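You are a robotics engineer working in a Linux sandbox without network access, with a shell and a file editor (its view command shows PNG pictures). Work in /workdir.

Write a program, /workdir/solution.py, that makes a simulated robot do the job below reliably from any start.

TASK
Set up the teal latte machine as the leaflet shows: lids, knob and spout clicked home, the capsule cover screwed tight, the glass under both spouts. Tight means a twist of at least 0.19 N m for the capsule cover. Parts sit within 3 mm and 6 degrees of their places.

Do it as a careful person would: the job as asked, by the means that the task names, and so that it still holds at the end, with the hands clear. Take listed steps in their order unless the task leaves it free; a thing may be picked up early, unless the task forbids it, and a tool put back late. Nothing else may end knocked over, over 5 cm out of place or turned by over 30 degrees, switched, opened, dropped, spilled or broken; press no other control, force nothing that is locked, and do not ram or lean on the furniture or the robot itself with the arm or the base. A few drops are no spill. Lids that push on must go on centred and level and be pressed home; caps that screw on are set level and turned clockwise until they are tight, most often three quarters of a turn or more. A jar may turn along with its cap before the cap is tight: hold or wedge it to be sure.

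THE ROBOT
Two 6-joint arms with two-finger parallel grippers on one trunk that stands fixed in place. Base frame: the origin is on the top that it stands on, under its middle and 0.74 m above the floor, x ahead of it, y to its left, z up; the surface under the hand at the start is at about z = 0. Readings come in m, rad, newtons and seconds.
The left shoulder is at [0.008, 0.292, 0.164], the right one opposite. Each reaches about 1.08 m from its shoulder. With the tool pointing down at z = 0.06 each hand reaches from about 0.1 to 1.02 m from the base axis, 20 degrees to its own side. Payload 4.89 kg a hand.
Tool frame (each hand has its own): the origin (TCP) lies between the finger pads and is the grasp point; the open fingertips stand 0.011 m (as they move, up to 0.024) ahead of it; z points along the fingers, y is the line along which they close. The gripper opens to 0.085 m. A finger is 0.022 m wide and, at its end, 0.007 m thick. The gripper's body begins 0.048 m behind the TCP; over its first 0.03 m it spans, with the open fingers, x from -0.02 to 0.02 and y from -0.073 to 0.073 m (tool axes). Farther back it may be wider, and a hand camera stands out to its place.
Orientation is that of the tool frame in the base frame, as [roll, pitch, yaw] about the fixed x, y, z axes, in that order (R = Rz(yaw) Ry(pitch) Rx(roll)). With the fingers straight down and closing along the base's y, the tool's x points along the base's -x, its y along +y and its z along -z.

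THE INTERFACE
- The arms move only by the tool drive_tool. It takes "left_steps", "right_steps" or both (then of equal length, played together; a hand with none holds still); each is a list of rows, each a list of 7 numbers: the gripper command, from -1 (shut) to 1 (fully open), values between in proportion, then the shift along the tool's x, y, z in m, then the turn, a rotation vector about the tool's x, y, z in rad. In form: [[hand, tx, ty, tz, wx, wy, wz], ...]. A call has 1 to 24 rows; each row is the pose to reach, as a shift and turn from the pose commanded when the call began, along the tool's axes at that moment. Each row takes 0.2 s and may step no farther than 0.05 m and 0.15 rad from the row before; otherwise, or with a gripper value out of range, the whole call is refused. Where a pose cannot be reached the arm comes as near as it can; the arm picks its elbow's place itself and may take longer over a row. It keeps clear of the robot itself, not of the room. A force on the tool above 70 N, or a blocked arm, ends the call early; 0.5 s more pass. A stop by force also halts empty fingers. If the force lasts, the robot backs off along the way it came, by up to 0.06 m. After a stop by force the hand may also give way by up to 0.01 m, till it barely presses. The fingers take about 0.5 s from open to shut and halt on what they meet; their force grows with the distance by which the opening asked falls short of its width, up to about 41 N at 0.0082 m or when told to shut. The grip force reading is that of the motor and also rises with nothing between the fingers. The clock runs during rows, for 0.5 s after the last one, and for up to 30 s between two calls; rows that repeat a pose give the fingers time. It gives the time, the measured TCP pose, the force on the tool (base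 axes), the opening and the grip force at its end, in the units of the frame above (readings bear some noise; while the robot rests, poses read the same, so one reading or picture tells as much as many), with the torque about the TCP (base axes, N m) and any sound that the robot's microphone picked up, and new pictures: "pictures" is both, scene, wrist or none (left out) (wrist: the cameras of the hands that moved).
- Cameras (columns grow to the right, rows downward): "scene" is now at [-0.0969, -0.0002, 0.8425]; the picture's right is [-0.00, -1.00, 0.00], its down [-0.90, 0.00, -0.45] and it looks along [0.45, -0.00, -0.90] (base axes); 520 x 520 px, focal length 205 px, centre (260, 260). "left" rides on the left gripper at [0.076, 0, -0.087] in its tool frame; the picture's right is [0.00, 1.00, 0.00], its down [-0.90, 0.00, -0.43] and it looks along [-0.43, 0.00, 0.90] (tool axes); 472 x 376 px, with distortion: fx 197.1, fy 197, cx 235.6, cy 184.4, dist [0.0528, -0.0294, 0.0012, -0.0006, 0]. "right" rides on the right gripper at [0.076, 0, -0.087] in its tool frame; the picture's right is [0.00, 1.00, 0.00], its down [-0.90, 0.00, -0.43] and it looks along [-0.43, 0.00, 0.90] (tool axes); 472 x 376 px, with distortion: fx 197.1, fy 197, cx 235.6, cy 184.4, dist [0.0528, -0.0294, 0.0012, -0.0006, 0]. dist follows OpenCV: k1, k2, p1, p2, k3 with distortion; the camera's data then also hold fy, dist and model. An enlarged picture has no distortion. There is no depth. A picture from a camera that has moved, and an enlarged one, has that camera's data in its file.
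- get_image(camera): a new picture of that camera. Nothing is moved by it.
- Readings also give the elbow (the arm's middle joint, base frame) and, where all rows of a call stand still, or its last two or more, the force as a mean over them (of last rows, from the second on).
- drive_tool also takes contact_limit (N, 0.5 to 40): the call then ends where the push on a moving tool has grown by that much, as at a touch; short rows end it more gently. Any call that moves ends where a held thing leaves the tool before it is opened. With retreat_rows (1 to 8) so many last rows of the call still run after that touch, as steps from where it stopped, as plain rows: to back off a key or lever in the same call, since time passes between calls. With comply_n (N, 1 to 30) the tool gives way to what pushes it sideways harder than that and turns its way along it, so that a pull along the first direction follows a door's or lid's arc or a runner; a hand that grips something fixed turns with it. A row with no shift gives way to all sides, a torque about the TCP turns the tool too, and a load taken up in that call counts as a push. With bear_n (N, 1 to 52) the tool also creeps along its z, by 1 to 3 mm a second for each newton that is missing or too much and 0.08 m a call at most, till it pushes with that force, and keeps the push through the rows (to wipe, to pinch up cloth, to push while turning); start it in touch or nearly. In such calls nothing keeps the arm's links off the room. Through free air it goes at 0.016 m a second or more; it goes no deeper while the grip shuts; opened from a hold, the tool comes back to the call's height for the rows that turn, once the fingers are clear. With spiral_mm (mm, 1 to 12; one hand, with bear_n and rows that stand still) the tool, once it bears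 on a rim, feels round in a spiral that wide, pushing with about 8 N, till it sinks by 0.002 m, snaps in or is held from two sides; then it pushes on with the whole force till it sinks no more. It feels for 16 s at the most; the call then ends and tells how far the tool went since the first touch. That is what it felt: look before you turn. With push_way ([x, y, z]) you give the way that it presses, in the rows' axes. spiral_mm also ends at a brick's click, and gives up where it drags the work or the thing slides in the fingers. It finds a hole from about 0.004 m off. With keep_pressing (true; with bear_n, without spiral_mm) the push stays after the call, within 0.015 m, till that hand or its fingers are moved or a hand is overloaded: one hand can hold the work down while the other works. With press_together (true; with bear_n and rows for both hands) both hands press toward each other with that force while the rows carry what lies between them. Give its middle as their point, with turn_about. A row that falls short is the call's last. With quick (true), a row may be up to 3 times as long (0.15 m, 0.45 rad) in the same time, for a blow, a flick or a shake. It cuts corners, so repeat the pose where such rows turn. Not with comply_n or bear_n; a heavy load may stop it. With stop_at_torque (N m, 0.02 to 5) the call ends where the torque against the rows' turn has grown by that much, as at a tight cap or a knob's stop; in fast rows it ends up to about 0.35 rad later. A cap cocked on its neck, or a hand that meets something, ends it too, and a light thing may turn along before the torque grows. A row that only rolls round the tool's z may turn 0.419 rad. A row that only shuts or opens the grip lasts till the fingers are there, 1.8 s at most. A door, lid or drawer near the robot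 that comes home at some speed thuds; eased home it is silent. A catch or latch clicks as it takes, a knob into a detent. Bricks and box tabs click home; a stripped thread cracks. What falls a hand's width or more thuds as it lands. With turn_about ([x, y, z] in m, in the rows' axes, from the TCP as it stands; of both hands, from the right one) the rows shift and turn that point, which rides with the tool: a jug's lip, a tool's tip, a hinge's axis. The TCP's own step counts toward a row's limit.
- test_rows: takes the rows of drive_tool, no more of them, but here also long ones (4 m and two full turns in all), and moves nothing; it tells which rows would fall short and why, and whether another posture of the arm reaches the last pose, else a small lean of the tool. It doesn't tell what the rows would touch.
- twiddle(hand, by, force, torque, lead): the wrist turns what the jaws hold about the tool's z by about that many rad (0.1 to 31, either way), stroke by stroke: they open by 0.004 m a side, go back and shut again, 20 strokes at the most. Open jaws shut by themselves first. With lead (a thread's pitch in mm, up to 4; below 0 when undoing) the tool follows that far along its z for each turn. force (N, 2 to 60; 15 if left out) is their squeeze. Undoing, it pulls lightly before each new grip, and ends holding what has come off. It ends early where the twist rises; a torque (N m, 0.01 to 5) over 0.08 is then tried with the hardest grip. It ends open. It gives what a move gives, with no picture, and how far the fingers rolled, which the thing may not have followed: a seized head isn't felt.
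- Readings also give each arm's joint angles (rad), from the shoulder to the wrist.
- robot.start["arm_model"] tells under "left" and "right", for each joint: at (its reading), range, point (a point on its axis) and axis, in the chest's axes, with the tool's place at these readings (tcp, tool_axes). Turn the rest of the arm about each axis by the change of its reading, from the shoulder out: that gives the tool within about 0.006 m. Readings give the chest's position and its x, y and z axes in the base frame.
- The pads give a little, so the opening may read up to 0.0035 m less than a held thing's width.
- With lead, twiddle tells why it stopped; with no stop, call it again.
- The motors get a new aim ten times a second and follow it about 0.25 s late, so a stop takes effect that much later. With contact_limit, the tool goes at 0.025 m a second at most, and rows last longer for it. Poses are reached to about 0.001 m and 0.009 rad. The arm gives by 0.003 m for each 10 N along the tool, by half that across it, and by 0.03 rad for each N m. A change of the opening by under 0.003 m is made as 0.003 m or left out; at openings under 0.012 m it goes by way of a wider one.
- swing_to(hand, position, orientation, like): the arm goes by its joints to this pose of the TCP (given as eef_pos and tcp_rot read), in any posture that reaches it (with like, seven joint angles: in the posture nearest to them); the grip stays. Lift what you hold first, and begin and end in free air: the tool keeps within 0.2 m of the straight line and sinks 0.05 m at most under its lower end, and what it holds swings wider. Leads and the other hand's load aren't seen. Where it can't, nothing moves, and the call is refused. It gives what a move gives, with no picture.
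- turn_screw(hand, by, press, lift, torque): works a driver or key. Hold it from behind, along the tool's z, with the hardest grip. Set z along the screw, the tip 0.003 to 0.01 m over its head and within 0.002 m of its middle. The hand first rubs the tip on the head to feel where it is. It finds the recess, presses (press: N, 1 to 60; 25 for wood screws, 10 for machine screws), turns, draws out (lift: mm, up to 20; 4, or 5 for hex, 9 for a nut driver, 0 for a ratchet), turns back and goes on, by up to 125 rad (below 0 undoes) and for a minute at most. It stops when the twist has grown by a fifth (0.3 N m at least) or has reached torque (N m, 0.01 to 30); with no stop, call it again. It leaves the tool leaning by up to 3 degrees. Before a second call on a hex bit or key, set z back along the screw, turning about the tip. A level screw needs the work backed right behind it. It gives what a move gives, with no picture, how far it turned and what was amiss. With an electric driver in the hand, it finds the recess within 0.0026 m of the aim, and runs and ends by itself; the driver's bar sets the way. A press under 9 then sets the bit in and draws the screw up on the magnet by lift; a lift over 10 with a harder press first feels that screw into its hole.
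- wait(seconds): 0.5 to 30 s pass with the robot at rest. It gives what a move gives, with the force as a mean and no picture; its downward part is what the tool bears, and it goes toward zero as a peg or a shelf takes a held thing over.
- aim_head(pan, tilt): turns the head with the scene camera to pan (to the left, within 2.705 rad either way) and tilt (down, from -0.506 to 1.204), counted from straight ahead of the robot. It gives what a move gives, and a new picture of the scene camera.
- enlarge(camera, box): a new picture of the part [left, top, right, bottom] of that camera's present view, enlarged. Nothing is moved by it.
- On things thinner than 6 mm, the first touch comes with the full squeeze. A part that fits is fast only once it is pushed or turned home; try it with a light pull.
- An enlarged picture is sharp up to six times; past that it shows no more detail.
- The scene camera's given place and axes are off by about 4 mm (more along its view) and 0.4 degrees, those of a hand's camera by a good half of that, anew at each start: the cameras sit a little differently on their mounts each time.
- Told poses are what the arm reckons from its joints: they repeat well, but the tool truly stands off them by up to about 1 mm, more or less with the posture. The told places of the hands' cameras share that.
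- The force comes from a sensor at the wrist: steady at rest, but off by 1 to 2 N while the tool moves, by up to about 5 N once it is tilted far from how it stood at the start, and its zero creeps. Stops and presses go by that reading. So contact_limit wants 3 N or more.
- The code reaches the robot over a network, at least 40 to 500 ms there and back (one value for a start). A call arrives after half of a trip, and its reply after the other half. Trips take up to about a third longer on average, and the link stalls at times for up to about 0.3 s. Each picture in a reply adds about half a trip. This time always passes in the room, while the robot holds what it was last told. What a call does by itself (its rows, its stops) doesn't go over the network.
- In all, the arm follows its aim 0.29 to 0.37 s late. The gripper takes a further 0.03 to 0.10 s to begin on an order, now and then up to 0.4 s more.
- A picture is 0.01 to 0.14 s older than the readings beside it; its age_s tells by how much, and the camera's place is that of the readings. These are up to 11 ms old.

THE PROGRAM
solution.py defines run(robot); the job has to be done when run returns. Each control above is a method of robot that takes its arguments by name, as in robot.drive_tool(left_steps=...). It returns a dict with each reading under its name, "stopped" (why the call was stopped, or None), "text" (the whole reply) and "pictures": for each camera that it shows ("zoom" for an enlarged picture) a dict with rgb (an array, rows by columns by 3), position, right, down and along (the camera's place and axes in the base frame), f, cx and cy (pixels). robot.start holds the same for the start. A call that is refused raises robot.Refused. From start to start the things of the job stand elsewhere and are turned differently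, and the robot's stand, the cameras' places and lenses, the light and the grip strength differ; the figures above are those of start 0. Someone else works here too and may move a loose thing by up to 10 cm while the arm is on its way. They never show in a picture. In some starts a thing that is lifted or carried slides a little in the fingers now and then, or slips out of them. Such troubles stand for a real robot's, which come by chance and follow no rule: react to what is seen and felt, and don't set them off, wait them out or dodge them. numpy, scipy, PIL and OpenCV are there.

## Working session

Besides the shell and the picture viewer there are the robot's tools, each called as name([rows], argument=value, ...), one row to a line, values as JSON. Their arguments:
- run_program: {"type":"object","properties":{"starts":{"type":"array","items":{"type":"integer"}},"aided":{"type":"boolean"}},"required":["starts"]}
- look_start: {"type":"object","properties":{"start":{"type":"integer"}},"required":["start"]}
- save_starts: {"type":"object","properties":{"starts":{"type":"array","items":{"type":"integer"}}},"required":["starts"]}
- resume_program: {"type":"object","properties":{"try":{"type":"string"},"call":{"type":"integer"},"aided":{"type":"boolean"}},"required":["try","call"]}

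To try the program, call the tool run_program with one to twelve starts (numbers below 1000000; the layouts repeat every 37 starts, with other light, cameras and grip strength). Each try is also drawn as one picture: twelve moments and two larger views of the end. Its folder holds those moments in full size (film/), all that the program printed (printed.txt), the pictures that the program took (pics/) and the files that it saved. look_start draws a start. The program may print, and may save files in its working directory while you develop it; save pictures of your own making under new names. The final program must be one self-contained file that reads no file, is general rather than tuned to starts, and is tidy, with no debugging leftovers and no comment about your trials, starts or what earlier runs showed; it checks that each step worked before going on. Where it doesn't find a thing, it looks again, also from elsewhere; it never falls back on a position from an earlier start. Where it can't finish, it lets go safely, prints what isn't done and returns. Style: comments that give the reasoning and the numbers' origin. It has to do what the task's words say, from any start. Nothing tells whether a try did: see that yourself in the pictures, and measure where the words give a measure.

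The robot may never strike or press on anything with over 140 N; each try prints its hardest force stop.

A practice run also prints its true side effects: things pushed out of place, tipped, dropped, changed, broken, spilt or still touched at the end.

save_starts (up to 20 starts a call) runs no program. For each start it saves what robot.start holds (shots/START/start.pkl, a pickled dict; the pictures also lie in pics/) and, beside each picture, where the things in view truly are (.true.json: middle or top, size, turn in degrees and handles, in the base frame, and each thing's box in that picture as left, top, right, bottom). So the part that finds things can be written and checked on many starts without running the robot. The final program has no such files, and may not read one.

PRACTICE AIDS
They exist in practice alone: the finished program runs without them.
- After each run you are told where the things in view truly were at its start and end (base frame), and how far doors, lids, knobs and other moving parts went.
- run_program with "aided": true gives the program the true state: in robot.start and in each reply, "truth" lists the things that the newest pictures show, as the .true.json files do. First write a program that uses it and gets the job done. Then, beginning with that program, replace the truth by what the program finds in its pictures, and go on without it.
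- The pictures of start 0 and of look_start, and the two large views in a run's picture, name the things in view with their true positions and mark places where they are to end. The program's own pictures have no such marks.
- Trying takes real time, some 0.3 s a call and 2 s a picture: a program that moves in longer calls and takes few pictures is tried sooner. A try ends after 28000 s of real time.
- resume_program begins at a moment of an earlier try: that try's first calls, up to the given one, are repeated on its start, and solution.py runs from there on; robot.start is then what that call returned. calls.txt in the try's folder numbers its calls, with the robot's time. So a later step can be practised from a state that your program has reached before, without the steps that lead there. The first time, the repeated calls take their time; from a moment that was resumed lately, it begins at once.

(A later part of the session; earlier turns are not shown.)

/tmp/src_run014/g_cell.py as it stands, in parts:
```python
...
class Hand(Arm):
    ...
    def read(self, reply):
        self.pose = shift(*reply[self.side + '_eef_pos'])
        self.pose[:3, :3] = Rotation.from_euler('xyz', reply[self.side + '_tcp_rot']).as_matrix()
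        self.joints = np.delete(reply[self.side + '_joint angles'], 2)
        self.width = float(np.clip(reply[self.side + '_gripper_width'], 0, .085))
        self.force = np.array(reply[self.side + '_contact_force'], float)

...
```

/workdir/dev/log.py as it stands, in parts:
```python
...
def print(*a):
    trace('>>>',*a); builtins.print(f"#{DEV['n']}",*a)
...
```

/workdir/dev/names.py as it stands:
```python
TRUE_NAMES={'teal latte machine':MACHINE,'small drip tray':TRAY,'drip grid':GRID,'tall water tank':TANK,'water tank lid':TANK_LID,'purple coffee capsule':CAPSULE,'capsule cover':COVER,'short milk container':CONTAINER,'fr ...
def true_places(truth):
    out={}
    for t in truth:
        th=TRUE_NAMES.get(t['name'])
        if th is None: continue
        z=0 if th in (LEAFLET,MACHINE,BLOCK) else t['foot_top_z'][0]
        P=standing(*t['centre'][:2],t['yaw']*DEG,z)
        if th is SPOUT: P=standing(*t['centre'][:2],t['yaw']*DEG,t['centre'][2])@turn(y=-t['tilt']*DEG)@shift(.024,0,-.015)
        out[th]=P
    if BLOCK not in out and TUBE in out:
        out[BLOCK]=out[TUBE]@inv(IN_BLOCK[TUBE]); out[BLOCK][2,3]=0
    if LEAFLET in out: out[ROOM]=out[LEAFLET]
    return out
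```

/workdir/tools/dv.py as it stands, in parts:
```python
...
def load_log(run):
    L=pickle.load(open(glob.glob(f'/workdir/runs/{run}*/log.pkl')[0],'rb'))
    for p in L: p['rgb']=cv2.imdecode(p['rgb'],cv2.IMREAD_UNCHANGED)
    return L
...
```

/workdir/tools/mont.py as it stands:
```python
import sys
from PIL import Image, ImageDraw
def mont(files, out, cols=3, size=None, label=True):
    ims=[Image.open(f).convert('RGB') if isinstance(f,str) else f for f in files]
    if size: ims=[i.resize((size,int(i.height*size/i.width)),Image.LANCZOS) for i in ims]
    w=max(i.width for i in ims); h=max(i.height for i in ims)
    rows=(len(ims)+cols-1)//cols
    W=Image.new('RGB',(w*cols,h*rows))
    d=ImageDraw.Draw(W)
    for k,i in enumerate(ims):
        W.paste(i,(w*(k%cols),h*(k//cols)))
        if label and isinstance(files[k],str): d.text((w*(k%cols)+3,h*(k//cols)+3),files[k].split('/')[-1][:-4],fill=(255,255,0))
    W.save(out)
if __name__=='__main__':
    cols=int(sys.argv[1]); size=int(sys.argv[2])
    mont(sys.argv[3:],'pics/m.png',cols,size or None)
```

```bash
cd /workdir; cat src/i_look.py; cat dev/log.py tools/dv.py
```

```text
# -------------------------------------------------------------- surveying

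# A square of the bench, to be searched in one picture, and the places of such squares.
PATCH = Thing('patch', Shape().mark(110, 110, 0, 10).mark(55, 55, 0, 10))
PATCHES = [shift(x, y) for x in (.1, .3, .5) for y in (-.42, -.22, -.02, .18, .36, .54)]
# From this merit on, a guess is worth a close look.
HUNCH = .33


class Surveyor(Planner):
    """Finds the things: the scene camera gives hunches, which a hand's camera confirms."""

    def __init__(self, robot):
        super().__init__(robot)
        self.ready = False
        self.unfound = set()

    def retire(self, *hands):
        for hand in hands:
            self.travel(hand, self.rests(hand)[0])

    # --- looking

    def middle_view(self):
        """The scene camera's view of the middle of the bench, up to the leaflet's height."""
        return self.look(None, [(x, y, z) for x, z in ((.2, 0), (.72, .38)) for y in (-.3, .32)], 0)

    def tiles(self):
        """The scene camera's view of the whole bench, in six pictures that overlap."""
        return [self.look(None, [(x + a, y + b, 0) for a in (-.17, .17) for b in (-.19, .19)], 0)
                for x in (.15, .45) for y in (-.34, .02, .38)]

    def glance(self, thing, pose, hands, margin):
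        """A picture of a thing by the first of these cameras that has it in sight as it stands; or None."""
        for hand in hands:
            view = self.outlook(hand)
            sight = view.pose[:3, 3] - pose[:3, 3]
            # At six times, a hand's camera has 1.8 pixels to the millimetre at 0.65 m.
            near = hand is None or norm(sight) < min(.65, 1.5 * sight[2])
            if near and visible(view, thing.shape, pose) > .9:
                return self.look(hand, apply(pose, thing.shape.hull), margin)
        return None

    def eye_at(self, hand, point, distance, heading, slant):
        """The tool pose from which the hand's camera looks at this point, this far off the vertical.

        The point is put 15 degrees above the picture's middle, where the fingers don't hide it.
        """
        sight = unit(hand.camera.on_carrier[:3, :3] @ (0, -math.tan(15 * DEG), 1))
        tool = turn(z=heading) @ turn(y=math.pi - slant + math.asin(-sight[0]))
        return shift(*point) @ tool @ shift(*-(hand.camera.on_carrier[:3, 3] + distance * sight))

    def go_and_see(self, hand, thing, pose, margin, headings=np.arange(8) * 45 * DEG, distance=.38):
        """A picture of a thing from the place that shows most of it for the least way; or None."""
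        self.retire(self.other(hand))
        points = apply(pose, thing.shape.hull)
        # Seen from 24 degrees off the vertical, both the top and the sides of a thing show well.
        slants, headings = np.transpose(list(itertools.product(np.array([24, 12, 36]) * DEG, headings)))
        joints = hand.solve([self.eye_at(hand, (points.min(0) + points.max(0)) / 2, distance, heading, slant)
                             for slant, heading in zip(slants, headings)])
        free = self.space(hand).gaps(joints, hand.width, hand.load) > .025
        ways = np.abs(joints - hand.joints) @ (1, 1, 1, .5, .5, .3) + 4 * np.abs(slants - 24 * DEG)
        merits = {k: visible(self.outlook(hand, joints[k]), thing.shape, pose) - .02 * ways[k]
                  for k in np.flatnonzero(free)}
        for k in sorted(merits, key=merits.get, reverse=True)[:3]:
            if merits[k] > .2 and self.route(hand, joints[k]) is not None:
                self.travel(hand, joints[k])
                return self.look(hand, points, margin)
        return None

    def close_look(self, thing, pose, margin):
        """A picture of a thing by a hand's camera, a free and near one if it can be; or None."""
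        hands = sorted(self.hands, key=lambda hand: (bool(hand.load), norm(hand.base * hand.mirror - pose[:3, 3])))
        return (self.glance(thing, pose, hands, margin)
                or next(filter(None, (self.go_and_see(hand, thing, pose, margin) for hand in hands)), None))

    # --- the cameras' mounts

    def calibrate(self, hand):
        """Find how the hand's camera really sits, from views of the machine from three sides."""
        machine = self.places[MACHINE]
        headings = yaw_of(machine) + (90 - hand.mirror[1] * np.array([0, -80, 80])) * DEG
        views = list(filter(None, (self.go_and_see(hand, MACHINE, machine, .02, heading + np.array([0, -.3, .3]), .33)
                                   for heading in headings)))
        terms = [(view, MACHINE.shape, lambda x, view=view: inv(view.told @ nudge(x[6:])) @ machine @ nudge(x[:6]))
                 for view in views]
        spread = np.r_[10 * MM, 10 * MM, .3 * MM, .03 * DEG, .03 * DEG, 1.5 * DEG, [3.5 * MM] * 3, [.25 * DEG] * 3]
        x = fit(terms, np.zeros(12), spread, (20, 14, 10, 7, 5, 3, 2, 1.2, .8, .8))[0]
        hand.camera.mount[:] = x[6:]
        self.places[MACHINE] = machine @ nudge(x[:6])
        if len(views) < 2 or min(support([view], MACHINE.shape, self.places[MACHINE], 1.2 * MM) for view in views) < .35:
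            raise Trouble(f'the {hand.side} camera does not show the machine where it was found')

    def get_bearings(self):
        """Find the machine and the leaflet, and by the machine how the three cameras sit."""
        for thing in (MACHINE, LEAFLET, ROOM):
            self.places.pop(thing, None)
        views = [self.middle_view()]
        for hand in (*self.hands, None):
            for worth, thing, pose in candidates([MACHINE, LEAFLET], views):
                if worth > FOUND and vacant(thing, pose, self.places):
                    self.places.setdefault(thing, pose)
            if MACHINE in self.places and LEAFLET in self.places:
                break
            if hand is None:
                raise Trouble('the machine and its leaflet are not both in sight')
            self.retire(hand)
            views = [self.middle_view(), self.look(hand, [(.2, -.5, 0), (.2, .5, 0), (.7, 0, .4)], 0)]
        self.places[ROOM] = self.places[LEAFLET]
        # The hunches keep the shoulders off the tall things while the hands go round the machine.
        self.hunches = []
        self.suspect(self.tiles())
        for hand in self.hands:
            self.calibrate(hand)
        self.retire(*self.hands)
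        view, machine = self.middle_view(), self.places[MACHINE]
        mount, met, _ = fit([(view, MACHINE.shape, lambda x: inv(view.told @ nudge(x)) @ machine)], np.zeros(6),
                            [4 * MM, 4 * MM, 6 * MM] + [.4 * DEG] * 3, (20, 14, 8, 5, 3, 2, 1.2, 1))
        if met < .4:
            raise Trouble('the scene camera does not show the machine where the hands saw it')
        self.scene.mount[:] = mount
        self.places[ROOM] = self.places[LEAFLET] = refit(
            [view], LEAFLET.shape, self.places[LEAFLET], np.r_[6 * MM, 6 * MM, .5 * MM, .05 * DEG, .05 * DEG, .5 * DEG],
            (10, 7, 5, 3, 2))[0]
        self.ready = True

    # --- keeping track

    def suspect(self, views):
        self.hunches += [(thing, pose) for worth, thing, pose in candidates(self.missing(), views) if worth > HUNCH]

    def review(self):
        """Someone else works here too: see that what stands loose, and is in sight, has stayed where it was."""
        for thing, pose in without(self.places, BENCH, MAST, LEAFLET, ROOM).items():
            view = on_bench(thing, pose) and self.glance(thing, pose, [*self.hands, None], .015)
            if view:
                found, met, _ = judge([view], thing, pose)
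                if met < .4 or norm(found[:3, 3] - pose[:3, 3]) > 5 * MM:
                    self.lose(thing, pose)

    def follow_hunches(self):
        """Take a close look at each hunch, and keep what that shows."""
        while hunches := self.open_hunches():
            thing, pose = hunches[0]
            view = self.close_look(thing, pose, .04)
            self.tried.append((thing, pose))
            if not view:
                continue
            view.places = without(self.with_seated({**self.places, thing: pose}), thing)
            worth, thing, found = identify(view, self.missing(), (thing, pose))
            # Far from the picture's middle, only a very good fit is taken without a second look.
            aside = norm((found - pose)[:2, 3]) > .015
            if worth > (.7 if aside else FOUND):
                self.places[thing] = found
                self.with_seated(self.places)
            elif aside and worth > HUNCH:
                self.hunches.insert(0, (thing, found))

    def survey(self, part):
        """Know where everything is. What has been searched for in vain is searched for again when its turn comes."""
        if self.ready:
            self.review()
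        else:
            self.get_bearings()
        self.follow_hunches()
        sought = set(self.missing()) - self.unfound | {MACHINE, part}
        for patch in [None] + sorted(PATCHES, key=lambda patch: min(norm(patch[:3, 3] - point) for point in self.trail)):
            if not sought & set(self.missing()):
                break
            if patch is None:
                self.retire(*[hand for hand in self.hands if not hand.load])
            self.suspect([self.middle_view(), *self.tiles()] if patch is None
                         else list(filter(None, [self.close_look(PATCH, patch, .03)])))
            self.follow_hunches()
        self.hunches, self.tried, self.unfound = [], [], set(self.missing())
        for thing in {MACHINE, part} & self.unfound:
            self.failures[thing] += 1
            raise Trouble(f'the {thing.name} is nowhere to be seen')

import pickle, traceback, os, builtins, time as _time
from PIL import Image as _Image
np.set_printoptions(precision=2,suppress=True,linewidth=200)
DEV={'truth':{},'n':0,'log':[],'job':None,'fits':[],'t':0,'notes':[]}
os.makedirs('fits',exist_ok=True)
_TR=open('trace.txt','w')
def trace(*a): builtins.print(*a,file=_TR,flush=True)
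def print(*a):
    trace('>>>',*a); builtins.print(f"#{DEV['n']}",*a)
SHAPES={id(t.shape):t for t in TRUE_NAMES.values()}
SOCKETS={id(p.socket):p for p in PARTS}
class _Robot:
    def __init__(s,robot): s.robot=robot; s.start=robot.start; s.Refused=robot.Refused
    def __getattr__(s,control):
        def f(**a):
            DEV['n']+=1; r=getattr(s.robot,control)(**a); DEV['last']=r; return r
        return f
_call=Cell.call
def _logged(self,control,**a):
    DEV['job']=self; DEV['last']=None
    try: return _call(self,control,**a)
    finally:
        if DEV['last']: _note(self,control,a,DEV['last'])
def _note(self,control,a,r):
    DEV['t']=r.get('time',DEV['t'])
    for t in r.get('truth') or []:
        o=DEV['truth'].get(t['name']); DEV['truth'][t['name']]=t
        th=TRUE_NAMES.get(t['name'])
        if o and th in self.places and th not in self.seated and DEV.get('stage')!='slide_tray' and norm(np.subtract(o['centre'],t['centre']))>.004 and norm(np.subtract(t['centre'][:2],self.places[th][:2,3]))>(.03 if th is SPOUT else .006): print(f"TRUTH MOVED {t['name']} {o['centre']} -> {t['centre']} tilt {t.get('tilt')}")
    extra=[l for l in r['text'].split('\n') if l and not l.startswith(('left_','right_','time','chest','head pan','left:','right:','zoom','scene','left joints allow','right joints allow'))]
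    h=[x for x in self.hands if x.side+'_steps' in a or a.get('hand')==x.side]
    if h and (r['stopped'] or extra or control!='drive_tool' or DEV.get('all')):
        h=h[0]; txt=' | '.join(extra).replace('the force on the tool changed by as much as was asked; the commanded pose now lies on the row\'s line, as far along as the tool got','TOUCH')
        trace(f"    #{DEV['n']} t={r['time']:.0f} {control} {h.side} p={h.pose[:3,3]*1e3} F={h.force} M={np.array(r[h.side+'_moment'])} w={h.width*1e3:.1f} ff={r[h.side+'_finger_force']}", txt[:330])
    for k,p in r['pictures'].items():
        DEV['log'].append(dict(p,n=DEV['n'],kind=k,cam=a.get('camera'),truth=dict(DEV['truth']),seen=[t['name'] for t in r.get('truth') or []],stage=DEV.get('stage'),
            places={t.name:P.copy() for t,P in self.places.items()},seated=[t.name for t in self.seated],scene_mount=self.scene.mount.copy(),
            hunches=[(t.name,P.copy()) for t,P in self.hunches],
            hands={x.side:dict(pose=x.pose.copy(),joints=x.joints.copy(),width=x.width,mount=x.camera.mount.copy(),on_carrier=x.camera.on_carrier,load=x.load and (x.load[0].name,x.load[1].copy())) for x in self.hands}))
        DEV['log'][-1]['rgb']=cv2.imencode('.png',p['rgb'])[1]
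Cell.call=_logged
def _vs(thing,T):
    tr=true_places(DEV['truth'].values()).get(thing)
    return '' if tr is None else f"vs truth {(T[:3,3]-tr[:3,3])*1e3} {wrap(yaw_of(T)-yaw_of(tr),thing.period or 1e-9)/DEG:.1f}"
def _save(v,shape,T,label):
    im=v.rgb.copy()
    for p in v.edges(shape,inv(v.pose)@T)[1]: cv2.circle(im,tuple(np.round(p*8).astype(int)),6,(255,0,0),-1,cv2.LINE_AA,3)
    cv2.putText(im,f"{DEV['n']} {label}",(3,14),0,.5,(255,255,0),1,cv2.LINE_AA)
    _Image.fromarray(im).save(f"fits/{DEV['n']:04d}_{label[:-5].replace(' ','_')}.jpg",quality=85)
_refit=refit
def refit(views,shape,pose,spread,*a,**k):
    new,met=_refit(views,shape,pose,spread,*a,**k)
    if DEV.get('stage') in ('measure','measure_load','measure_seat','check'): DEV['fits'].append((views[-1],shape,pose,new,met))
    return new,met
_cands=candidates
def candidates(things,views):
    t0=_time.process_time(); out=_cands(things,views)
    trace(f"    #{DEV['n']} search {len(things)} things, {len(views)} views, {_time.process_time()-t0:.1f} s")
    for m,t,T in out[:16]:
        if m>.3: trace(f"        {m:.2f} {t.name} {T[:3,3]*1e3} lean {lean_of(T)/DEG:.0f} {_vs(t,T)}")
    return out
_ident=identify
def identify(view,things,hunch):
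    m,t,T=out=_ident(view,things,hunch)
    trace(f"    #{DEV['n']} identify {hunch[0].name} -> {m:.2f} {t.name} {T[:3,3]*1e3} lean {lean_of(T)/DEG:.0f} {_vs(t,T)}")
    _save(view,t.shape,T,f"{t.name} {m:.2f}")
    return out
_judge=judge
def judge(views,thing,pose):
    r=_judge(views,thing,pose)
    if DEV.get('stage')=='review': trace(f"    #{DEV['n']} review {DEV['log'][-1]['cam']} {thing.name} met {r[1]:.2f} moved {norm(r[0][:3,3]-pose[:3,3])*1e3:.1f}", 'DOUBT' if r[1]<.4 or norm(r[0][:3,3]-pose[:3,3])>.005 else '')
    return r
def _flush():
    F=DEV['fits']; DEV['fits']=[]
    for key in dict.fromkeys((id(f[0]),id(f[1])) for f in F):
        G=[f for f in F if (id(f[0]),id(f[1]))==key]; v,shape,_,new,met=max(G,key=lambda f:f[4]); pose=G[0][2]; key=key[1]
        if DEV.get('was')=='measure_load' and met<G[0][4]+.05: v,shape,_,new,met=G[0]
        thing=SHAPES.get(key) or SOCKETS[key].host; name=thing.name+('' if key in SHAPES else ' socket')
        trace(f"    #{DEV['n']} {DEV.get('was')} {name} met {met:.2f} moved {(new[:3,3]-pose[:3,3])*1e3} {rotvec(inv(pose)@new)/DEG}",_vs(thing,new))
        _save(v,shape,new,f"{name} {met:.2f}")
def _wrap(name,announce,flush=False,after=None):
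    f=getattr(Job,name,None)
    if f is None: return
    def g(self,*a,**k):
        d=[x.name if isinstance(x,Thing) else x.side if isinstance(x,Hand) else f"{x.part.name} [{x.hand.side} cost {x.cost:.1f} tilt {math.asin(np.clip(x.tool[2,0],-1,1))/-DEG:.0f} w {x.part.grips[x.grip].width*1e3:.0f}{' BENCH' if x.spot is not None else ''}]" if isinstance(x,Plan) else '' for x in a]
        if announce: trace(f"#{DEV['n']} t={DEV['t']:.0f} == {name}",*d)
        old=DEV.get('stage'); DEV['stage']=name; was=DEV.get('all')
        if name in ('press',): DEV['all']=True
        if flush: DEV['fits']=[]
        try: return f(self,*a,**k)
        finally:
            DEV['stage']=old; DEV['all']=was; DEV['was']=name
            if flush: _flush()
            if after: after(self,*a)
    setattr(Job,name,g)
def _short(self,hand,part,goal=None):
    if hand.load and goal is not None: trace(f"    {part.name}: load - goal {(hand.load_pose[:3,3]-goal[:3,3])*1e3} F={hand.force}")
def _cal(self,hand=None):
    c=hand.camera if hand else self.scene
    if MACHINE in self.places: trace('    mount',c.mount[:3]*1e3,c.mount[3:]/DEG,'machine',_vs(MACHINE,self.places[MACHINE]),'leaflet',_vs(LEAFLET,self.places.get(LEAFLET,np.eye(4))))
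for _n in ('take','put','finish','set_down','slide_tray','press_with_fingertips','screw','back_off','detour','go_and_see','lose','wind_up','tiles'): _wrap(_n,True)
for _n in ('calibrate','get_bearings'): _wrap(_n,True,after=_cal)
for _n in ('review','follow_hunches'): _wrap(_n,False)
for _n in ('measure','measure_load','measure_seat','check'): _wrap(_n,False,True)
for _n in ('insert','press'): _wrap(_n,False,after=_short)
_run=run
def run(robot):
    for t in robot.start.get('truth') or []: DEV['truth'][t['name']]=t
    try: _run(_Robot(robot))
    except Exception:
        trace(traceback.format_exc()); builtins.print(traceback.format_exc()[-600:])
    pickle.dump(DEV['log'],open('log.pkl','wb'))
    job=DEV['job']
    if DEV['truth']:
        job.call('get_image',camera='scene')
        TP=true_places(DEV['truth'].values()); W={MACHINE:TP[MACHINE]}; bad=[]
        for p in PARTS:
            W[p]=W[p.host]@p.seat; d=inv(W[p])@TP[p]; yaw=wrap(yaw_of(d),p.period if len(p.turns)<3 else 1e-9)/DEG
            trace('final',p.name,d[:3,3]*1e3,round(yaw,1))
            if norm(d[:3,3])>.0025 or abs(yaw)>4: bad.append(f"{p.name} {norm(d[:3,3])*1e3:.1f} mm {yaw:.0f} deg")
        builtins.print('off:',bad if len(bad)<4 else len(bad))
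    builtins.print(f"calls {DEV['n']} time {DEV['t']:.0f} cpu {_time.process_time():.0f}")
import sys,pickle,glob,os
sys.path.insert(0,'/workdir/tools')
for _f in sorted(glob.glob('/workdir/src/*.py')):
    exec(compile(open(_f).read(),_f,'exec'))
from mont import mont
from PIL import Image
np.set_printoptions(precision=2,suppress=True,linewidth=170)
def draw(view,items,scale=1,label='',reach=None):
    im=cv2.resize(view.rgb,None,fx=scale,fy=scale,interpolation=cv2.INTER_CUBIC).copy()
    for shape,seen in items:
        s,px,n,d,w=view.edges(shape,seen)
        for p in px:
            cv2.circle(im,tuple(np.round(((p+.5)*scale-.5)*8).astype(int)),6,(255,0,0),-1,cv2.LINE_AA,3)
    cv2.putText(im,label,(3,12),0,.42,(255,255,0),1,cv2.LINE_AA)
    return Image.fromarray(im)
exec(open('/workdir/dev/names.py').read())
BY_NAME={t.name:t for t in PARTS+[MACHINE,BLOCK,LEAFLET,ROOM,BENCH,MAST]}
def load_log(run):
    L=pickle.load(open(glob.glob(f'/workdir/runs/{run}*/log.pkl')[0],'rb'))
    for p in L: p['rgb']=cv2.imdecode(p['rgb'],cv2.IMREAD_UNCHANGED)
    return L
class Fake:
    def __init__(s,i=0): s.start=pickle.load(open(f'/workdir/shots/{i}/start.pkl','rb'))
def job_at(p,start=0):
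    j=Job(Fake(start)); j.places={BY_NAME[k]:v for k,v in p['places'].items()}
    for h in j.hands:
        d=p['hands'][h.side]; h.pose=d['pose']; h.joints=d['joints']; h.width=d['width']; h.camera.mount[:]=d['mount']; h.camera.on_carrier=d.get('on_carrier',h.camera.on_carrier); h.load=d['load'] and (BY_NAME[d['load'][0]],d['load'][1])
    j.seated=[BY_NAME[n] for n in p.get('seated',[])]
    j.scene.mount[:]=p.get('scene_mount',0)
    if p['cam']=='scene': j.scene.on_carrier=Camera(p,np.eye(4)).on_carrier
    return j
def view_of(p,j=None):
    j=j or job_at(p); h=[h for h in j.hands if h.side==p['cam']]; h=h[0] if h else None
    return j,h,j.outlook(h,picture=p)
```

```bash
cd /workdir; cat src/j_job.py
```

```text
# ---------------------------------------------------------------- the job

# How far a thing may be from where it is thought to be: shift (m) and turn (rad), in its own axes.
IN_SEAT = np.array([1.5 * MM, 1.5 * MM, .7 * MM, .15 * DEG, .15 * DEG, .7 * DEG])
AT_MOUTH = np.array([1 * MM, 1 * MM, .05 * MM, .01 * DEG, .01 * DEG, .2 * DEG])
LET_GO = np.array([2 * MM, 2 * MM, 1.5 * MM, 1.5 * DEG, 1.5 * DEG, 2 * DEG])
# Between the pads, in level axes with y from pad to pad: as it was taken, and after it has slid.
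IN_HAND = np.array([.4 * MM, .6 * MM, .5 * MM, .4 * DEG, .3 * DEG, .5 * DEG])
SLID = np.array([2 * MM, .6 * MM, 2 * MM, .4 * DEG, 2.5 * DEG, .5 * DEG])
# A shape that lies right has 0.6 to 0.9 of its edges met, one that lies wrong less than half.
SEEN = .5
# Where a part lands on its seat's rim, it is tried here (m), in steps smaller than the tightest fit.
PECKS = [(0, 0), (0, 0)] + [(r * MM * math.cos(a), r * MM * math.sin(a)) for r, count in ((.8, 6), (1.6, 10), (2.4, 14))
                            for a in np.arange(count) * 2 * math.pi / count]


class Job(Surveyor):

    # --- measuring

    def measure(self, hand, part):
        """Put a loose part's place right by a close look, or give it up if it isn't there."""
        pose = self.places[part]
        view = self.look(hand, apply(pose, part.shape.hull))
        self.places[part], met = locate(view, part, pose)
        if met < SEEN:
            self.lose(part, pose)
            raise Trouble(f'the {part.name} does not show where it was')

    def measure_load(self, hand):
        """See how the load sits in the fingers; it may have slid anywhere between the pads."""
        part, pose = hand.load[0], hand.load_pose
        view = self.look(hand, apply(pose, part.shape.hull), .02)
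        pads = hand.pose @ shift(z=fingertip(hand.width) - 7 * MM)
        slid = [pads @ shift(x * MM, 0, z * MM) @ inv(pads) @ pose
                for x in np.arange(-12, 13, 2) for z in np.arange(-8, 23, 2)]
        slid.sort(key=lambda guess: -support([view], part.shape, guess, 1.5 * MM))
        apart = [pose]
        for guess in slid:
            if len(apart) < 7 and min(norm((guess - other)[:3, 3]) for other in apart) > 2.5 * MM:
                apart.append(guess)
        pads[:3, :3] = turn(z=math.atan2(-pads[0, 1], pads[1, 1]))[:3, :3]
        fits = [refit([view], part.shape, guess, spread, (2.5, 1.5, 1, .8, .8), pads)
                for guess, spread in [(pose, IN_HAND)] + [(guess, SLID) for guess in apart]]
        # Of two fits that are alike the shorter slide is the likelier, and no slide is likelier still.
        found, met = max(fits[1:], key=lambda result: result[1] - 8 * norm((result[0] - pose)[:3, 3]))
        if met < fits[0][1] + .05:
            found, met = fits[0]
        if met < .45:
            raise Trouble(f'the {part.name} does not sit in the fingers as it was taken')
        hand.load = part, inv(hand.pose) @ found

    def measure_seat(self, hand, part):
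        """The seat as this camera sees it from here.

        The load is measured from the same place, so the errors of camera and arm cancel out.
        """
        host = self.places[part.host]
        reach = max(part.radius + .015, .045)
        mouth = apply(host @ part.seat, [(x, y, part.depth) for x in (-reach, reach) for y in (-reach, reach)])
        view = self.look(hand, mouth, 0)
        found, met = refit([view], part.host.shape, host, IN_SEAT)
        if met < .4:
            self.lose(MACHINE, self.places[MACHINE])
            raise Trouble(f'the {part.host.name} does not show where it was')
        close, met = refit([view], part.socket, found, AT_MOUTH, (1.2, .8, .8))
        return self.seat_of(part, close if met > SEEN else found)

    # --- taking

    def take(self, plan):
        part, hand, width = plan.part, plan.hand, plan.part.grips[plan.grip].width
        self.travel(self.other(hand), plan.rest)
        self.travel(hand, hover(part, self.places[part], plan.tool))
        self.jaws(hand, opened(width))
        self.measure(hand, part)
        self.go(hand, hover(part, self.places[part], plan.tool))
        self.go(hand, self.places[part] @ plan.tool, contact_limit=5)
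        # Someone may have moved it meanwhile, so the last look comes just before the fingers shut.
        self.measure(hand, part)
        pose = self.places[part]
        self.settle(hand, pose @ plan.tool, within=.4 * MM)
        # The capsule is thin and gets half the squeeze.
        self.jaws(hand, width - (4 * MM if part is CAPSULE else 10 * MM))
        if not (hand.opening + MM < hand.width < width + 2 * MM):
            self.jaws(hand, opened(width))
            self.lose(part, pose)
            raise Trouble(f'the fingers did not meet the {part.name}')
        hand.load = part, inv(hand.pose) @ self.places.pop(part)
        self.go(hand, hover(part, pose, plan.tool), .012)
        self.measure_load(hand)

    # --- placing

    def set_down(self, hand, spot):
        """Lower the load onto this spot of the bench, till it touches, and let go."""
        part = hand.load[0]
        self.travel(hand, hand.carrying_to(self.way_in(part, spot)[0]))
        self.line(hand, hand.carrying_to(raised(spot, -.02)), 3 * MM, contact_limit=4)
        self.let_go(hand)
        self.places[part] = shift(*self.places[part][:2, 3] - spot[:2, 3]) @ spot

    def put(self, plan):
        part, hand = plan.part, plan.hand
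        self.travel(hand, hand.carrying_to(self.way_in(part, self.seat_of(part) @ plan.spin)[0]))
        self.measure_load(hand)
        goal = self.measure_seat(hand, part) @ plan.spin
        self.insert(hand, part, goal)
        try:
            if part is COVER:
                self.screw(hand)
            elif part.catch:
                # The pads hold some 25 N along them before they slide.
                self.press(hand, 18)
        finally:
            # Whatever goes wrong now, a pull at the part would take its host along.
            self.let_go(hand)
        self.places[part] = goal
        self.finish(hand, part, shift(*self.places[MACHINE][:3, 1] * TRAY_OUT * (part is TRAY)) @ goal)

    def finish(self, hand, part, home):
        """Bring a part that has entered its seat to this pose, and check it."""
        if part is TRAY:
            self.slide_tray(hand)
        elif part.catch and part is not COVER and not self.clicked:
            self.press_with_fingertips(hand, part)
        self.places[part] = home
        self.check(hand, part, home)

    def insert(self, hand, part, goal):
        """Lower the load till it lies in its seat, or on its catch. Where it meets the rim, try beside."""
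        def entered():
            return hand.load_pose[2, 3] - goal[2, 3] < part.catch + 2 * MM

        # A push on the rim of a wide part would tip it in the fingers; a thin stem may rub as it goes in.
        limit = 7 if part in (TUBE, KNOB, SPOUT) else 4
        for offset in PECKS:
            _, entry, there = self.way_in(part, shift(*offset) @ goal)
            self.go(hand, hand.carrying_to(entry), 8 * MM, contact_limit=5)
            self.settle(hand, hand.carrying_to(entry), hand.load[1][:3, 3])
            self.line(hand, hand.carrying_to(raised(there, -3 * MM)), 1.5 * MM, contact_limit=limit)
            if not entered():
                self.measure_load(hand)
            if entered():
                return
            self.go(hand, raised(hand.pose, entry[2, 3] - hand.load_pose[2, 3]), 5 * MM)
        raise Trouble(f'the {part.name} does not go into its seat')

    def press(self, hand, force):
        """Push down till there is a click or this force. The arm gives, so that 3 mm add 7 N."""
        start, free, asked = hand.pose, hand.force[2], 0
        while not self.clicked and hand.force[2] - free < force and asked < (force / 2 + 3) * MM:
            asked += 3 * MM
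            if self.drive(hand, [raised(hand.pose, -k * MM) for k in (1, 2, 3, 3, 3)])['stopped']:
                return
        if asked:
            # Rows count from the pose that was asked for: this only takes the strain off the arm.
            self.line(hand, raised(hand.pose, asked - (start[2, 3] - hand.pose[2, 3])), 4 * MM)

    def press_with_fingertips(self, hand, part):
        """Push a part home from above, with more than the 45 N that the stiffest catch takes."""
        way = self.fingertip_press(hand, part)
        if way is None:
            raise Trouble(f'no room to press the {part.name} home')
        self.jaws(hand, 0)
        self.travel(hand, way[0])
        for _ in range(2):
            self.go(hand, raised(way[1], 6 * MM), contact_limit=5)
            self.line(hand, raised(way[1], -4 * MM), 1.5 * MM, contact_limit=4)
            self.press(hand, 50)
            self.go(hand, way[0])
            if self.clicked:
                return

    def screw(self, hand):
        """Turn the cover till it is tight: 0.3 N m, half as much again as is asked for."""
        rolled = 0
        for _ in range(4):
            text = self.call('twiddle', hand=hand.side, by=6.3, force=25, torque=.3, lead=2)['text']
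            rolled += float(re.search(r'rolled: ([-\d.]+)', text)[1])
            if 'torque asked' in text:
                break
        self.clicked = 'torque asked' in text and rolled > 1.5 * math.pi
        if not self.clicked:
            # Tight after less than three quarters of a turn, it sits cocked; never tight, it has missed the thread.
            self.call('twiddle', hand=hand.side, by=-min(rolled, 9) - 2, force=25, lead=-2)
            raise Trouble('the capsule cover has not run down its thread')

    def let_go(self, hand):
        if hand.load:
            self.places[hand.load[0]], hand.load = hand.load_pose, None
        self.jaws(hand, opened(hand.width + MM))
        self.go(hand, backed(hand.pose), .012)

    def slide_tray(self, hand):
        way = self.tray_push(hand, self.places)
        if way is None:
            raise Trouble('no room to push the drip tray in')
        above, before, home = way
        self.jaws(hand, 0)
        self.travel(hand, above)
        self.go(hand, before, contact_limit=5)
        self.line(hand, between(before, home, 1.12), 2.5 * MM, contact_limit=5)
        self.go(hand, between(hand.pose, before, .3))
        self.go(hand, raised(hand.pose, .06))

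    def check(self, hand, part, goal):
        """See that a part has stayed in its seat, if need be by a second look from elsewhere."""
        if hand.opening < .01:
            self.jaws(hand, .085)
        # The cover's handle may have come to point anywhere.
        spins = part.turns[:12] if part is COVER else [np.eye(4)]
        view = self.look(hand, apply(goal, part.shape.hull))
        for again in (False, True):
            view = again and self.go_and_see(hand, part, goal, .012, distance=.25) or view
            found, met = max((refit([view], part.shape, goal @ spin, LET_GO) for spin in spins), key=lambda fit: fit[1])
            off = inv(goal) @ found
            # Without a click, only its height can tell that a part is past its catch. The cover has to be tight.
            past = not part.catch or part is not COVER and off[2, 3] < part.catch / 2
            askew = lean_of(off) if len(part.turns) > 2 else norm(rotvec(off))
            placed = met > .4 and norm(off[:3, 3]) < 3 * MM and askew < 4.5 * DEG
            if placed and past or self.clicked and (placed or again):
                # What looks the same turned by half counts as unturned, since further seats go by its axes.
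                seat = self.places[part.host] @ part.seat
                self.places[part] = seat @ turn(z=yaw_of(inv(seat) @ found) * (part is COVER))
                self.seated.append(part)
                return
        self.places[part] = found
        if met < SEEN:
            self.lose(part, goal)
        raise Trouble(f'the {part.name} does not sit in its place')

    # --- the whole job

    def back_off(self):
        """Bring a hand that is among things out into free air: up, back along itself, or out of the bay."""
        for hand in self.hands:
            space = self.space(hand)
            if space.gaps(hand.joints, hand.width, hand.load)[0] < .015 or hand.pose[2, 3] < .12:
                ways = [.07 * UP, -.07 * hand.pose[:3, 2], (-.07, 0, 2 * MM)]
                lines = [chain([hand.pose, shift(*way) @ hand.pose], 5)[1:] for way in ways]
                best = max(lines, key=lambda line: space.gaps(hand.solve(line), hand.width, hand.load).sum())
                self.line(hand, best[-1], .01, contact_limit=10)

    def choose(self, part):
        """The plan that puts a part in, or that makes way for it; if need be, with both arms out of the way."""
        for _ in range(2):
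            if plan := self.plan(part) or self.detour(part):
                return plan
            self.retire(*self.hands)
        return None

    def home_of(self, part):
        """Where a part that has entered its seat, and is not held, has to end; or None."""
        for spin in part.turns if part in self.places else ():
            seat = self.places[part.host] @ part.seat
            x, y, z = apply(inv(seat), self.places[part][:3, 3])
            if (abs(x) < 4 * MM and -4 * MM - TRAY_OUT * (part is TRAY) < y < 4 * MM and z < part.catch + 3 * MM
                    and norm(rotvec(inv(seat @ spin) @ self.places[part])) < 10 * DEG):
                return seat @ spin
        return None

    def install(self, part):
        """Take a part to its seat and bring it home, setting aside what is in the way."""
        plan, tries, troubled, self.clicked = None, 0, False, False
        for _ in range(14):
            try:
                if troubled:
                    self.back_off()
                troubled = False
                self.survey(part)
                tries += 1
                # What will not go home at the second time is taken out and put in afresh.
                if plan and (home := self.home_of(part)) is not None and (self.clicked or tries < 3):
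                    return self.finish(plan.hand, part, home)
                if not (plan and plan.hand.load):
                    plan, tries = self.choose(part), 1
                    if not plan:
                        break
                    self.take(plan)
                # What has failed twice in the hand is set down, to be taken afresh.
                if tries > 2 and plan.part not in IN_BLOCK and (spot := self.parking(plan.hand)) is not None:
                    self.set_down(plan.hand, spot)
                elif plan.spot is not None:
                    self.set_down(plan.hand, plan.spot @ plan.spin)
                else:
                    return self.put(plan)
            except Trouble as trouble:
                print(f'Trouble: {trouble}.')
                troubled = True
                if plan:
                    self.failures.update([(plan.part, plan.hand, plan.grip), (plan.part, plan.hand)])
                if max(self.failures[MACHINE], self.failures[part]) > 2:
                    break
        raise Trouble(f'the {part.name} could not be fitted')

    def wind_up(self):
        """Set down what is still held, and bring the hands clear."""
        self.wary |= bool(self.missing())
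        for hand in sorted(self.hands, key=lambda hand: not hand.load):
            try:
                self.back_off()
                if hand.load and (spot := self.parking(hand)) is not None:
                    self.set_down(hand, spot)
                self.retire(hand)
            except Trouble as trouble:
                print(f'Trouble: {trouble}.')


def run(robot):
    job = Job(robot)
    try:
        for part in PARTS:
            job.install(part)
    except Trouble as trouble:
        print(f'Giving up: {trouble}.')
    finally:
        job.wind_up()
    left = [part.name for part in PARTS if part not in job.seated]
    print(f'Not fitted: {", ".join(left)}.' if left else 'The latte machine is set up.')
```

```bash
cd /workdir; cat tools/build.py; cat dev/names.py; ls runs/014_start82; cat runs/014_start82/printed.txt | cut -c1-220 | head -40; grep -n "== take\|== put\|>>>\|identify\|measure" runs/014_start82/trace.txt | grep -A45 -m1 "take froth knob" | cut -c1-220
```

```text
import sys,glob
parts=sorted(glob.glob('/workdir/src/*.py'))+['/workdir/dev/%s.py'%n for n in sys.argv[1:]]
open('/workdir/solution.py','w').write(''.join(open(p).read() for p in parts))
compile(open('/workdir/solution.py').read(),'solution.py','exec')
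print('built',sum(1 for _ in open('/workdir/solution.py')),'lines')
TRUE_NAMES={'teal latte machine':MACHINE,'small drip tray':TRAY,'drip grid':GRID,'tall water tank':TANK,'water tank lid':TANK_LID,'purple coffee capsule':CAPSULE,'capsule cover':COVER,'short milk container':CONTAINER,'frothing lid':FROTHING_LID,'suction tube':TUBE,'froth knob':KNOB,'milk spout':SPOUT,'latte glass':GLASS,'drying block':BLOCK,'leaflet':LEAFLET}
def true_places(truth):
    out={}
    for t in truth:
        th=TRUE_NAMES.get(t['name'])
        if th is None: continue
        z=0 if th in (LEAFLET,MACHINE,BLOCK) else t['foot_top_z'][0]
        P=standing(*t['centre'][:2],t['yaw']*DEG,z)
        if th is SPOUT: P=standing(*t['centre'][:2],t['yaw']*DEG,t['centre'][2])@turn(y=-t['tilt']*DEG)@shift(.024,0,-.015)
        out[th]=P
    if BLOCK not in out and TUBE in out:
        out[BLOCK]=out[TUBE]@inv(IN_BLOCK[TUBE]); out[BLOCK][2,3]=0
    if LEAFLET in out: out[ROOM]=out[LEAFLET]
    return out
calls.txt
film
film.png
fits
log.pkl
pics
printed.txt
solution.py
trace.txt
#404 Trouble: the froth knob has slipped out of the fingers.
#655 Trouble: the froth knob does not go into its seat.
#895 Trouble: the froth knob does not go into its seat.
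#1148 Trouble: the froth knob does not go into its seat.
#1373 Trouble: the froth knob does not go into its seat.
#1639 Trouble: the froth knob does not go into its seat.
#1870 Trouble: the froth knob does not go into its seat.
#1896 Trouble: the suction tube does not show where it was.
#1903 Trouble: the suction tube does not show where it was.
#2174 Trouble: the froth knob does not go into its seat.
#2174 Giving up: the froth knob could not be fitted.
#2182 Not fitted: froth knob, milk spout, glass.
off: 4
calls 2183 time 3364 cpu 217
254:#390 t=743 == take froth knob [right cost 4.1 tilt 15 w 28]
255:    #393 measure froth knob met 0.92 moved [ 0.44 -0.75  0.18] [ 0.01  0.   -0.04] vs truth [-0.06 -0.32  0.1 ] 0.0
256:    #396 measure froth knob met 0.91 moved [ 0.4  -0.6   0.41] [ 0.02  0.01 -0.05] vs truth [ 0.34 -0.92  0.51] -0.0
257:    #403 measure_load froth knob met 0.87 moved [0.59 0.33 0.24] [ 0.04 -0.01 -0.01] vs truth [-0.08 -1.45  0.48] 0.0
258:#403 t=764 == put froth knob [right cost 4.1 tilt 15 w 28]
260:    #404 t=767 drive_tool right p=[ 395.1 -243.6  168.7] F=[ 0.3 -1.2 -0.8] M=[0.19 0.09 0.07] w=18.3 ff=0.0 heard: thud | stopped in row 10 (right hand): the held thing left the tool; the commanded pose is now the m
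261:>>> Trouble: the froth knob has slipped out of the fingers.
264:    #406 identify froth knob -> 0.00 froth knob [ 395.23 -241.07    0.  ] lean 0 vs truth [-21.77  82.93   0.  ] 0.0
268:    #415 identify froth knob -> 0.45 froth knob [ 417.86 -326.16   -0.  ] lean 0 vs truth [ 0.86 -2.16 -0.  ] -0.0
269:#415 t=772 == take froth knob [right cost 3.6 tilt 0 w 28]
270:    #418 measure froth knob met 0.63 moved [-0.78  2.04  0.39] [-0.01  0.    0.12] vs truth [ 0.08 -0.11  0.39] 0.0
271:    #421 measure froth knob met 0.64 moved [0.39 0.04 0.37] [-0.01  0.    0.02] vs truth [ 0.47 -0.07  0.76] 0.0
272:    #424 measure_load froth knob met 0.74 moved [-0.88 -0.67  0.83] [-1.13  1.13  0.01] vs truth [-0.13 -0.74  1.7 ] 0.0
273:#424 t=788 == put froth knob [right cost 3.6 tilt 0 w 28]
274:    #426 measure_load froth knob met 0.70 moved [-0.07  0.02  0.08] [-0.02  0.01 -0.  ] vs truth [ 0.7  -0.23  2.27] 0.0
275:    #427 measure_seat suction tube met 0.68 moved [-1.43  0.24 -0.1 ] [ 0.03 -0.01  0.  ] vs truth [-0.07 -1.36  0.77] -0.0
276:    #427 measure_seat suction tube socket met 0.68 moved [-0.11 -0.05  0.  ] [ 0.  0. -0.] vs truth [-0.18 -1.4   0.77] 0.0
278:    #434 measure_load froth knob met 0.69 moved [-0.02 -0.01  0.08] [-0.02  0.01  0.  ] vs truth [ 0.31 -0.39  1.74] 0.0
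280:    #442 measure_load froth knob met 0.71 moved [-0.05 -0.03  0.05] [-0.02  0.    0.  ] vs truth [ 0.21 -0.24  2.09] -0.0
282:    #450 measure_load froth knob met 0.72 moved [-0.03 -0.04  0.05] [-0.02  0.01  0.  ] vs truth [ 0.33 -0.91  1.94] 0.0
284:    #458 measure_load froth knob met 0.72 moved [-0.07  0.    0.03] [-0.02  0.   -0.  ] vs truth [ 0.56 -0.18  1.97] 0.0
286:    #466 measure_load froth knob met 0.71 moved [-0.04  0.02  0.06] [-0.02  0.01  0.  ] vs truth [ 0.24 -0.38  2.03] -0.0
288:    #470 measure_load froth knob met 0.70 moved [-0.04 -0.03  0.03] [-0.02  0.01  0.  ] vs truth [ 0.7  -0.22  2.06] -0.0
290:    #476 measure_load froth knob met 0.73 moved [-0.02 -0.04  0.04] [-0.03  0.01  0.  ] vs truth [ 0.69 -0.75  2.1 ] -0.0
292:    #484 measure_load froth knob met 0.73 moved [-0.03 -0.04  0.03] [-0.02  0.01  0.  ] vs truth [-0.34 -0.79  2.13] -0.0
294:    #492 measure_load froth knob met 0.72 moved [-0.01 -0.04  0.02] [-0.02  0.01  0.  ] vs truth [-0.11 -0.53  2.15] 0.0
296:    #500 measure_load froth knob met 0.72 moved [-0.04 -0.01  0.03] [-0.01  0.01  0.  ] vs truth [ 0.21 -0.33  2.28] 0.0
298:    #506 measure_load froth knob met 0.72 moved [-0.03  0.01  0.03] [-0.02  0.01  0.  ] vs truth [ 0.49 -0.59  2.12] 0.0
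300:    #513 measure_load froth knob met 0.73 moved [-0.01 -0.01  0.03] [-0.02  0.01  0.  ] vs truth [ 0.44 -1.01  2.34] 0.0
302:    #519 measure_load froth knob met 0.73 moved [ 0.02 -0.05  0.02] [-0.02  0.02  0.  ] vs truth [-0.45 -0.23  2.26] -0.0
304:    #527 measure_load froth knob met 0.72 moved [-0.04  0.03  0.01] [-0.02  0.02 -0.  ] vs truth [ 0.43 -1.32  2.37] -0.0
306:    #531 measure_load froth knob met 0.70 moved [-0.02  0.02  0.03] [-0.02  0.01  0.  ] vs truth [ 0.37 -1.26  2.3 ] -0.0
308:    #539 measure_load froth knob met 0.73 moved [-0.03  0.    0.02] [-0.02  0.01  0.  ] vs truth [ 0.06 -1.18  2.22] -0.0
310:    #547 measure_load froth knob met 0.72 moved [ 0.   -0.02  0.01] [-0.02  0.01  0.  ] vs truth [-0.32 -1.49  2.32] 0.0
312:    #553 measure_load froth knob met 0.71 moved [-0.03  0.03  0.02] [-0.02  0.02  0.  ] vs truth [ 0.12 -1.17  2.54] -0.0
314:    #557 measure_load froth knob met 0.73 moved [ 0.03 -0.05 -0.  ] [-0.02  0.01  0.  ] vs truth [ 0.46 -1.42  2.24] 0.0
316:    #565 measure_load froth knob met 0.73 moved [-0.03  0.01  0.01] [-0.02  0.01  0.  ] vs truth [ 0.15 -1.06  2.45] 0.0
318:    #572 measure_load froth knob met 0.74 moved [-0.01 -0.01  0.01] [-0.01  0.01  0.  ] vs truth [ 0.66 -1.18  2.36] 0.0
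320:    #578 measure_load froth knob met 0.74 moved [-0.   -0.01  0.01] [-0.01  0.01  0.  ] vs truth [ 0.37 -1.06  2.56] 0.0
322:    #586 measure_load froth knob met 0.72 moved [-0.02  0.03  0.  ] [-0.01  0.02  0.  ] vs truth [-0.38 -1.04  2.47] -0.0
324:    #594 measure_load froth knob met 0.73 moved [-0.04  0.02  0.  ] [-0.01  0.01 -0.  ] vs truth [-0.24 -0.93  2.67] -0.0
326:    #602 measure_load froth knob met 0.72 moved [ 0.01 -0.03  0.01] [-0.01  0.01  0.  ] vs truth [ 0.15 -0.48  2.48] 0.0
328:    #610 measure_load froth knob met 0.72 moved [ 0.01 -0.03 -0.  ] [-0.01  0.01  0.  ] vs truth [ 0.47 -0.75  2.38] -0.0
330:    #618 measure_load froth knob met 0.71 moved [ 0.   -0.01  0.  ] [-0.01  0.01  0.  ] vs truth [ 0.4  -1.07  2.38] 0.0
332:    #626 measure_load froth knob met 0.71 moved [-0.02  0.01  0.01] [-0.01  0.01  0.  ] vs truth [-0.3  -0.73  2.69] 0.0
334:    #634 measure_load froth knob met 0.70 moved [ 0. -0.  0.] [-0.01  0.01  0.  ] vs truth [-0.36 -0.49  2.49] -0.0
```

```bash
cd /workdir; ls runs/014_start82/fits | sed -n 55,75p; python3 tools/mont.py 3 470 runs/014_start82/fits/0393* runs/014_start82/fits/0403* runs/014_start82/fits/0415* runs/014_start82/fits/0418* runs/014_start82/fits/0421* runs/014_start82/fits/0424*; python3 - <<'E'
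exec(open('tools/dv.py').read())
L=load_log('014_start82')
for p in L:
    if p['n'] in (393,403,415,418,424): print(p['n'],p['truth']['froth knob'])
E
```

```text
0265_capsule_cover.jpg
0275_capsule_cover.jpg
0278_capsule_cover.jpg
0285_capsule_cover.jpg
0287_capsule_cover.jpg
0288_machine.jpg
0288_machine_socket.jpg
0299_capsule_cover.jpg
0308_milk_container.jpg
0311_milk_container.jpg
0318_milk_container.jpg
0321_milk_container.jpg
0322_machine.jpg
0322_machine_socket.jpg
0331_milk_container.jpg
0337_frothing_lid.jpg
0340_frothing_lid.jpg
0345_frothing_lid.jpg
0347_frothing_lid.jpg
0348_milk_container.jpg
0348_milk_container_socket.jpg
393 {'name': 'froth knob', 'centre': [0.429, -0.283, 0.011], 'size': [0.028, 0.028, 0.022], 'yaw': 117.0, 'tilt': 0, 'foot_top_z': [0.0, 0.022]}
403 {'name': 'froth knob', 'centre': [0.43, -0.282, 0.048], 'size': [0.028, 0.028, 0.022], 'yaw': 117.0, 'tilt': 0, 'foot_top_z': [0.037, 0.059]}
415 {'name': 'froth knob', 'centre': [0.417, -0.324, 0.011], 'size': [0.028, 0.028, 0.022], 'yaw': 125.0, 'tilt': 180, 'foot_top_z': [0.0, 0.022]}
418 {'name': 'froth knob', 'centre': [0.417, -0.324, 0.011], 'size': [0.028, 0.028, 0.022], 'yaw': 125.0, 'tilt': 180, 'foot_top_z': [0.0, 0.022]}
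424 {'name': 'froth knob', 'centre': [0.418, -0.324, 0.051], 'size': [0.028, 0.028, 0.022], 'yaw': 125.0, 'tilt': 179, 'foot_top_z': [0.04, 0.063]}
```

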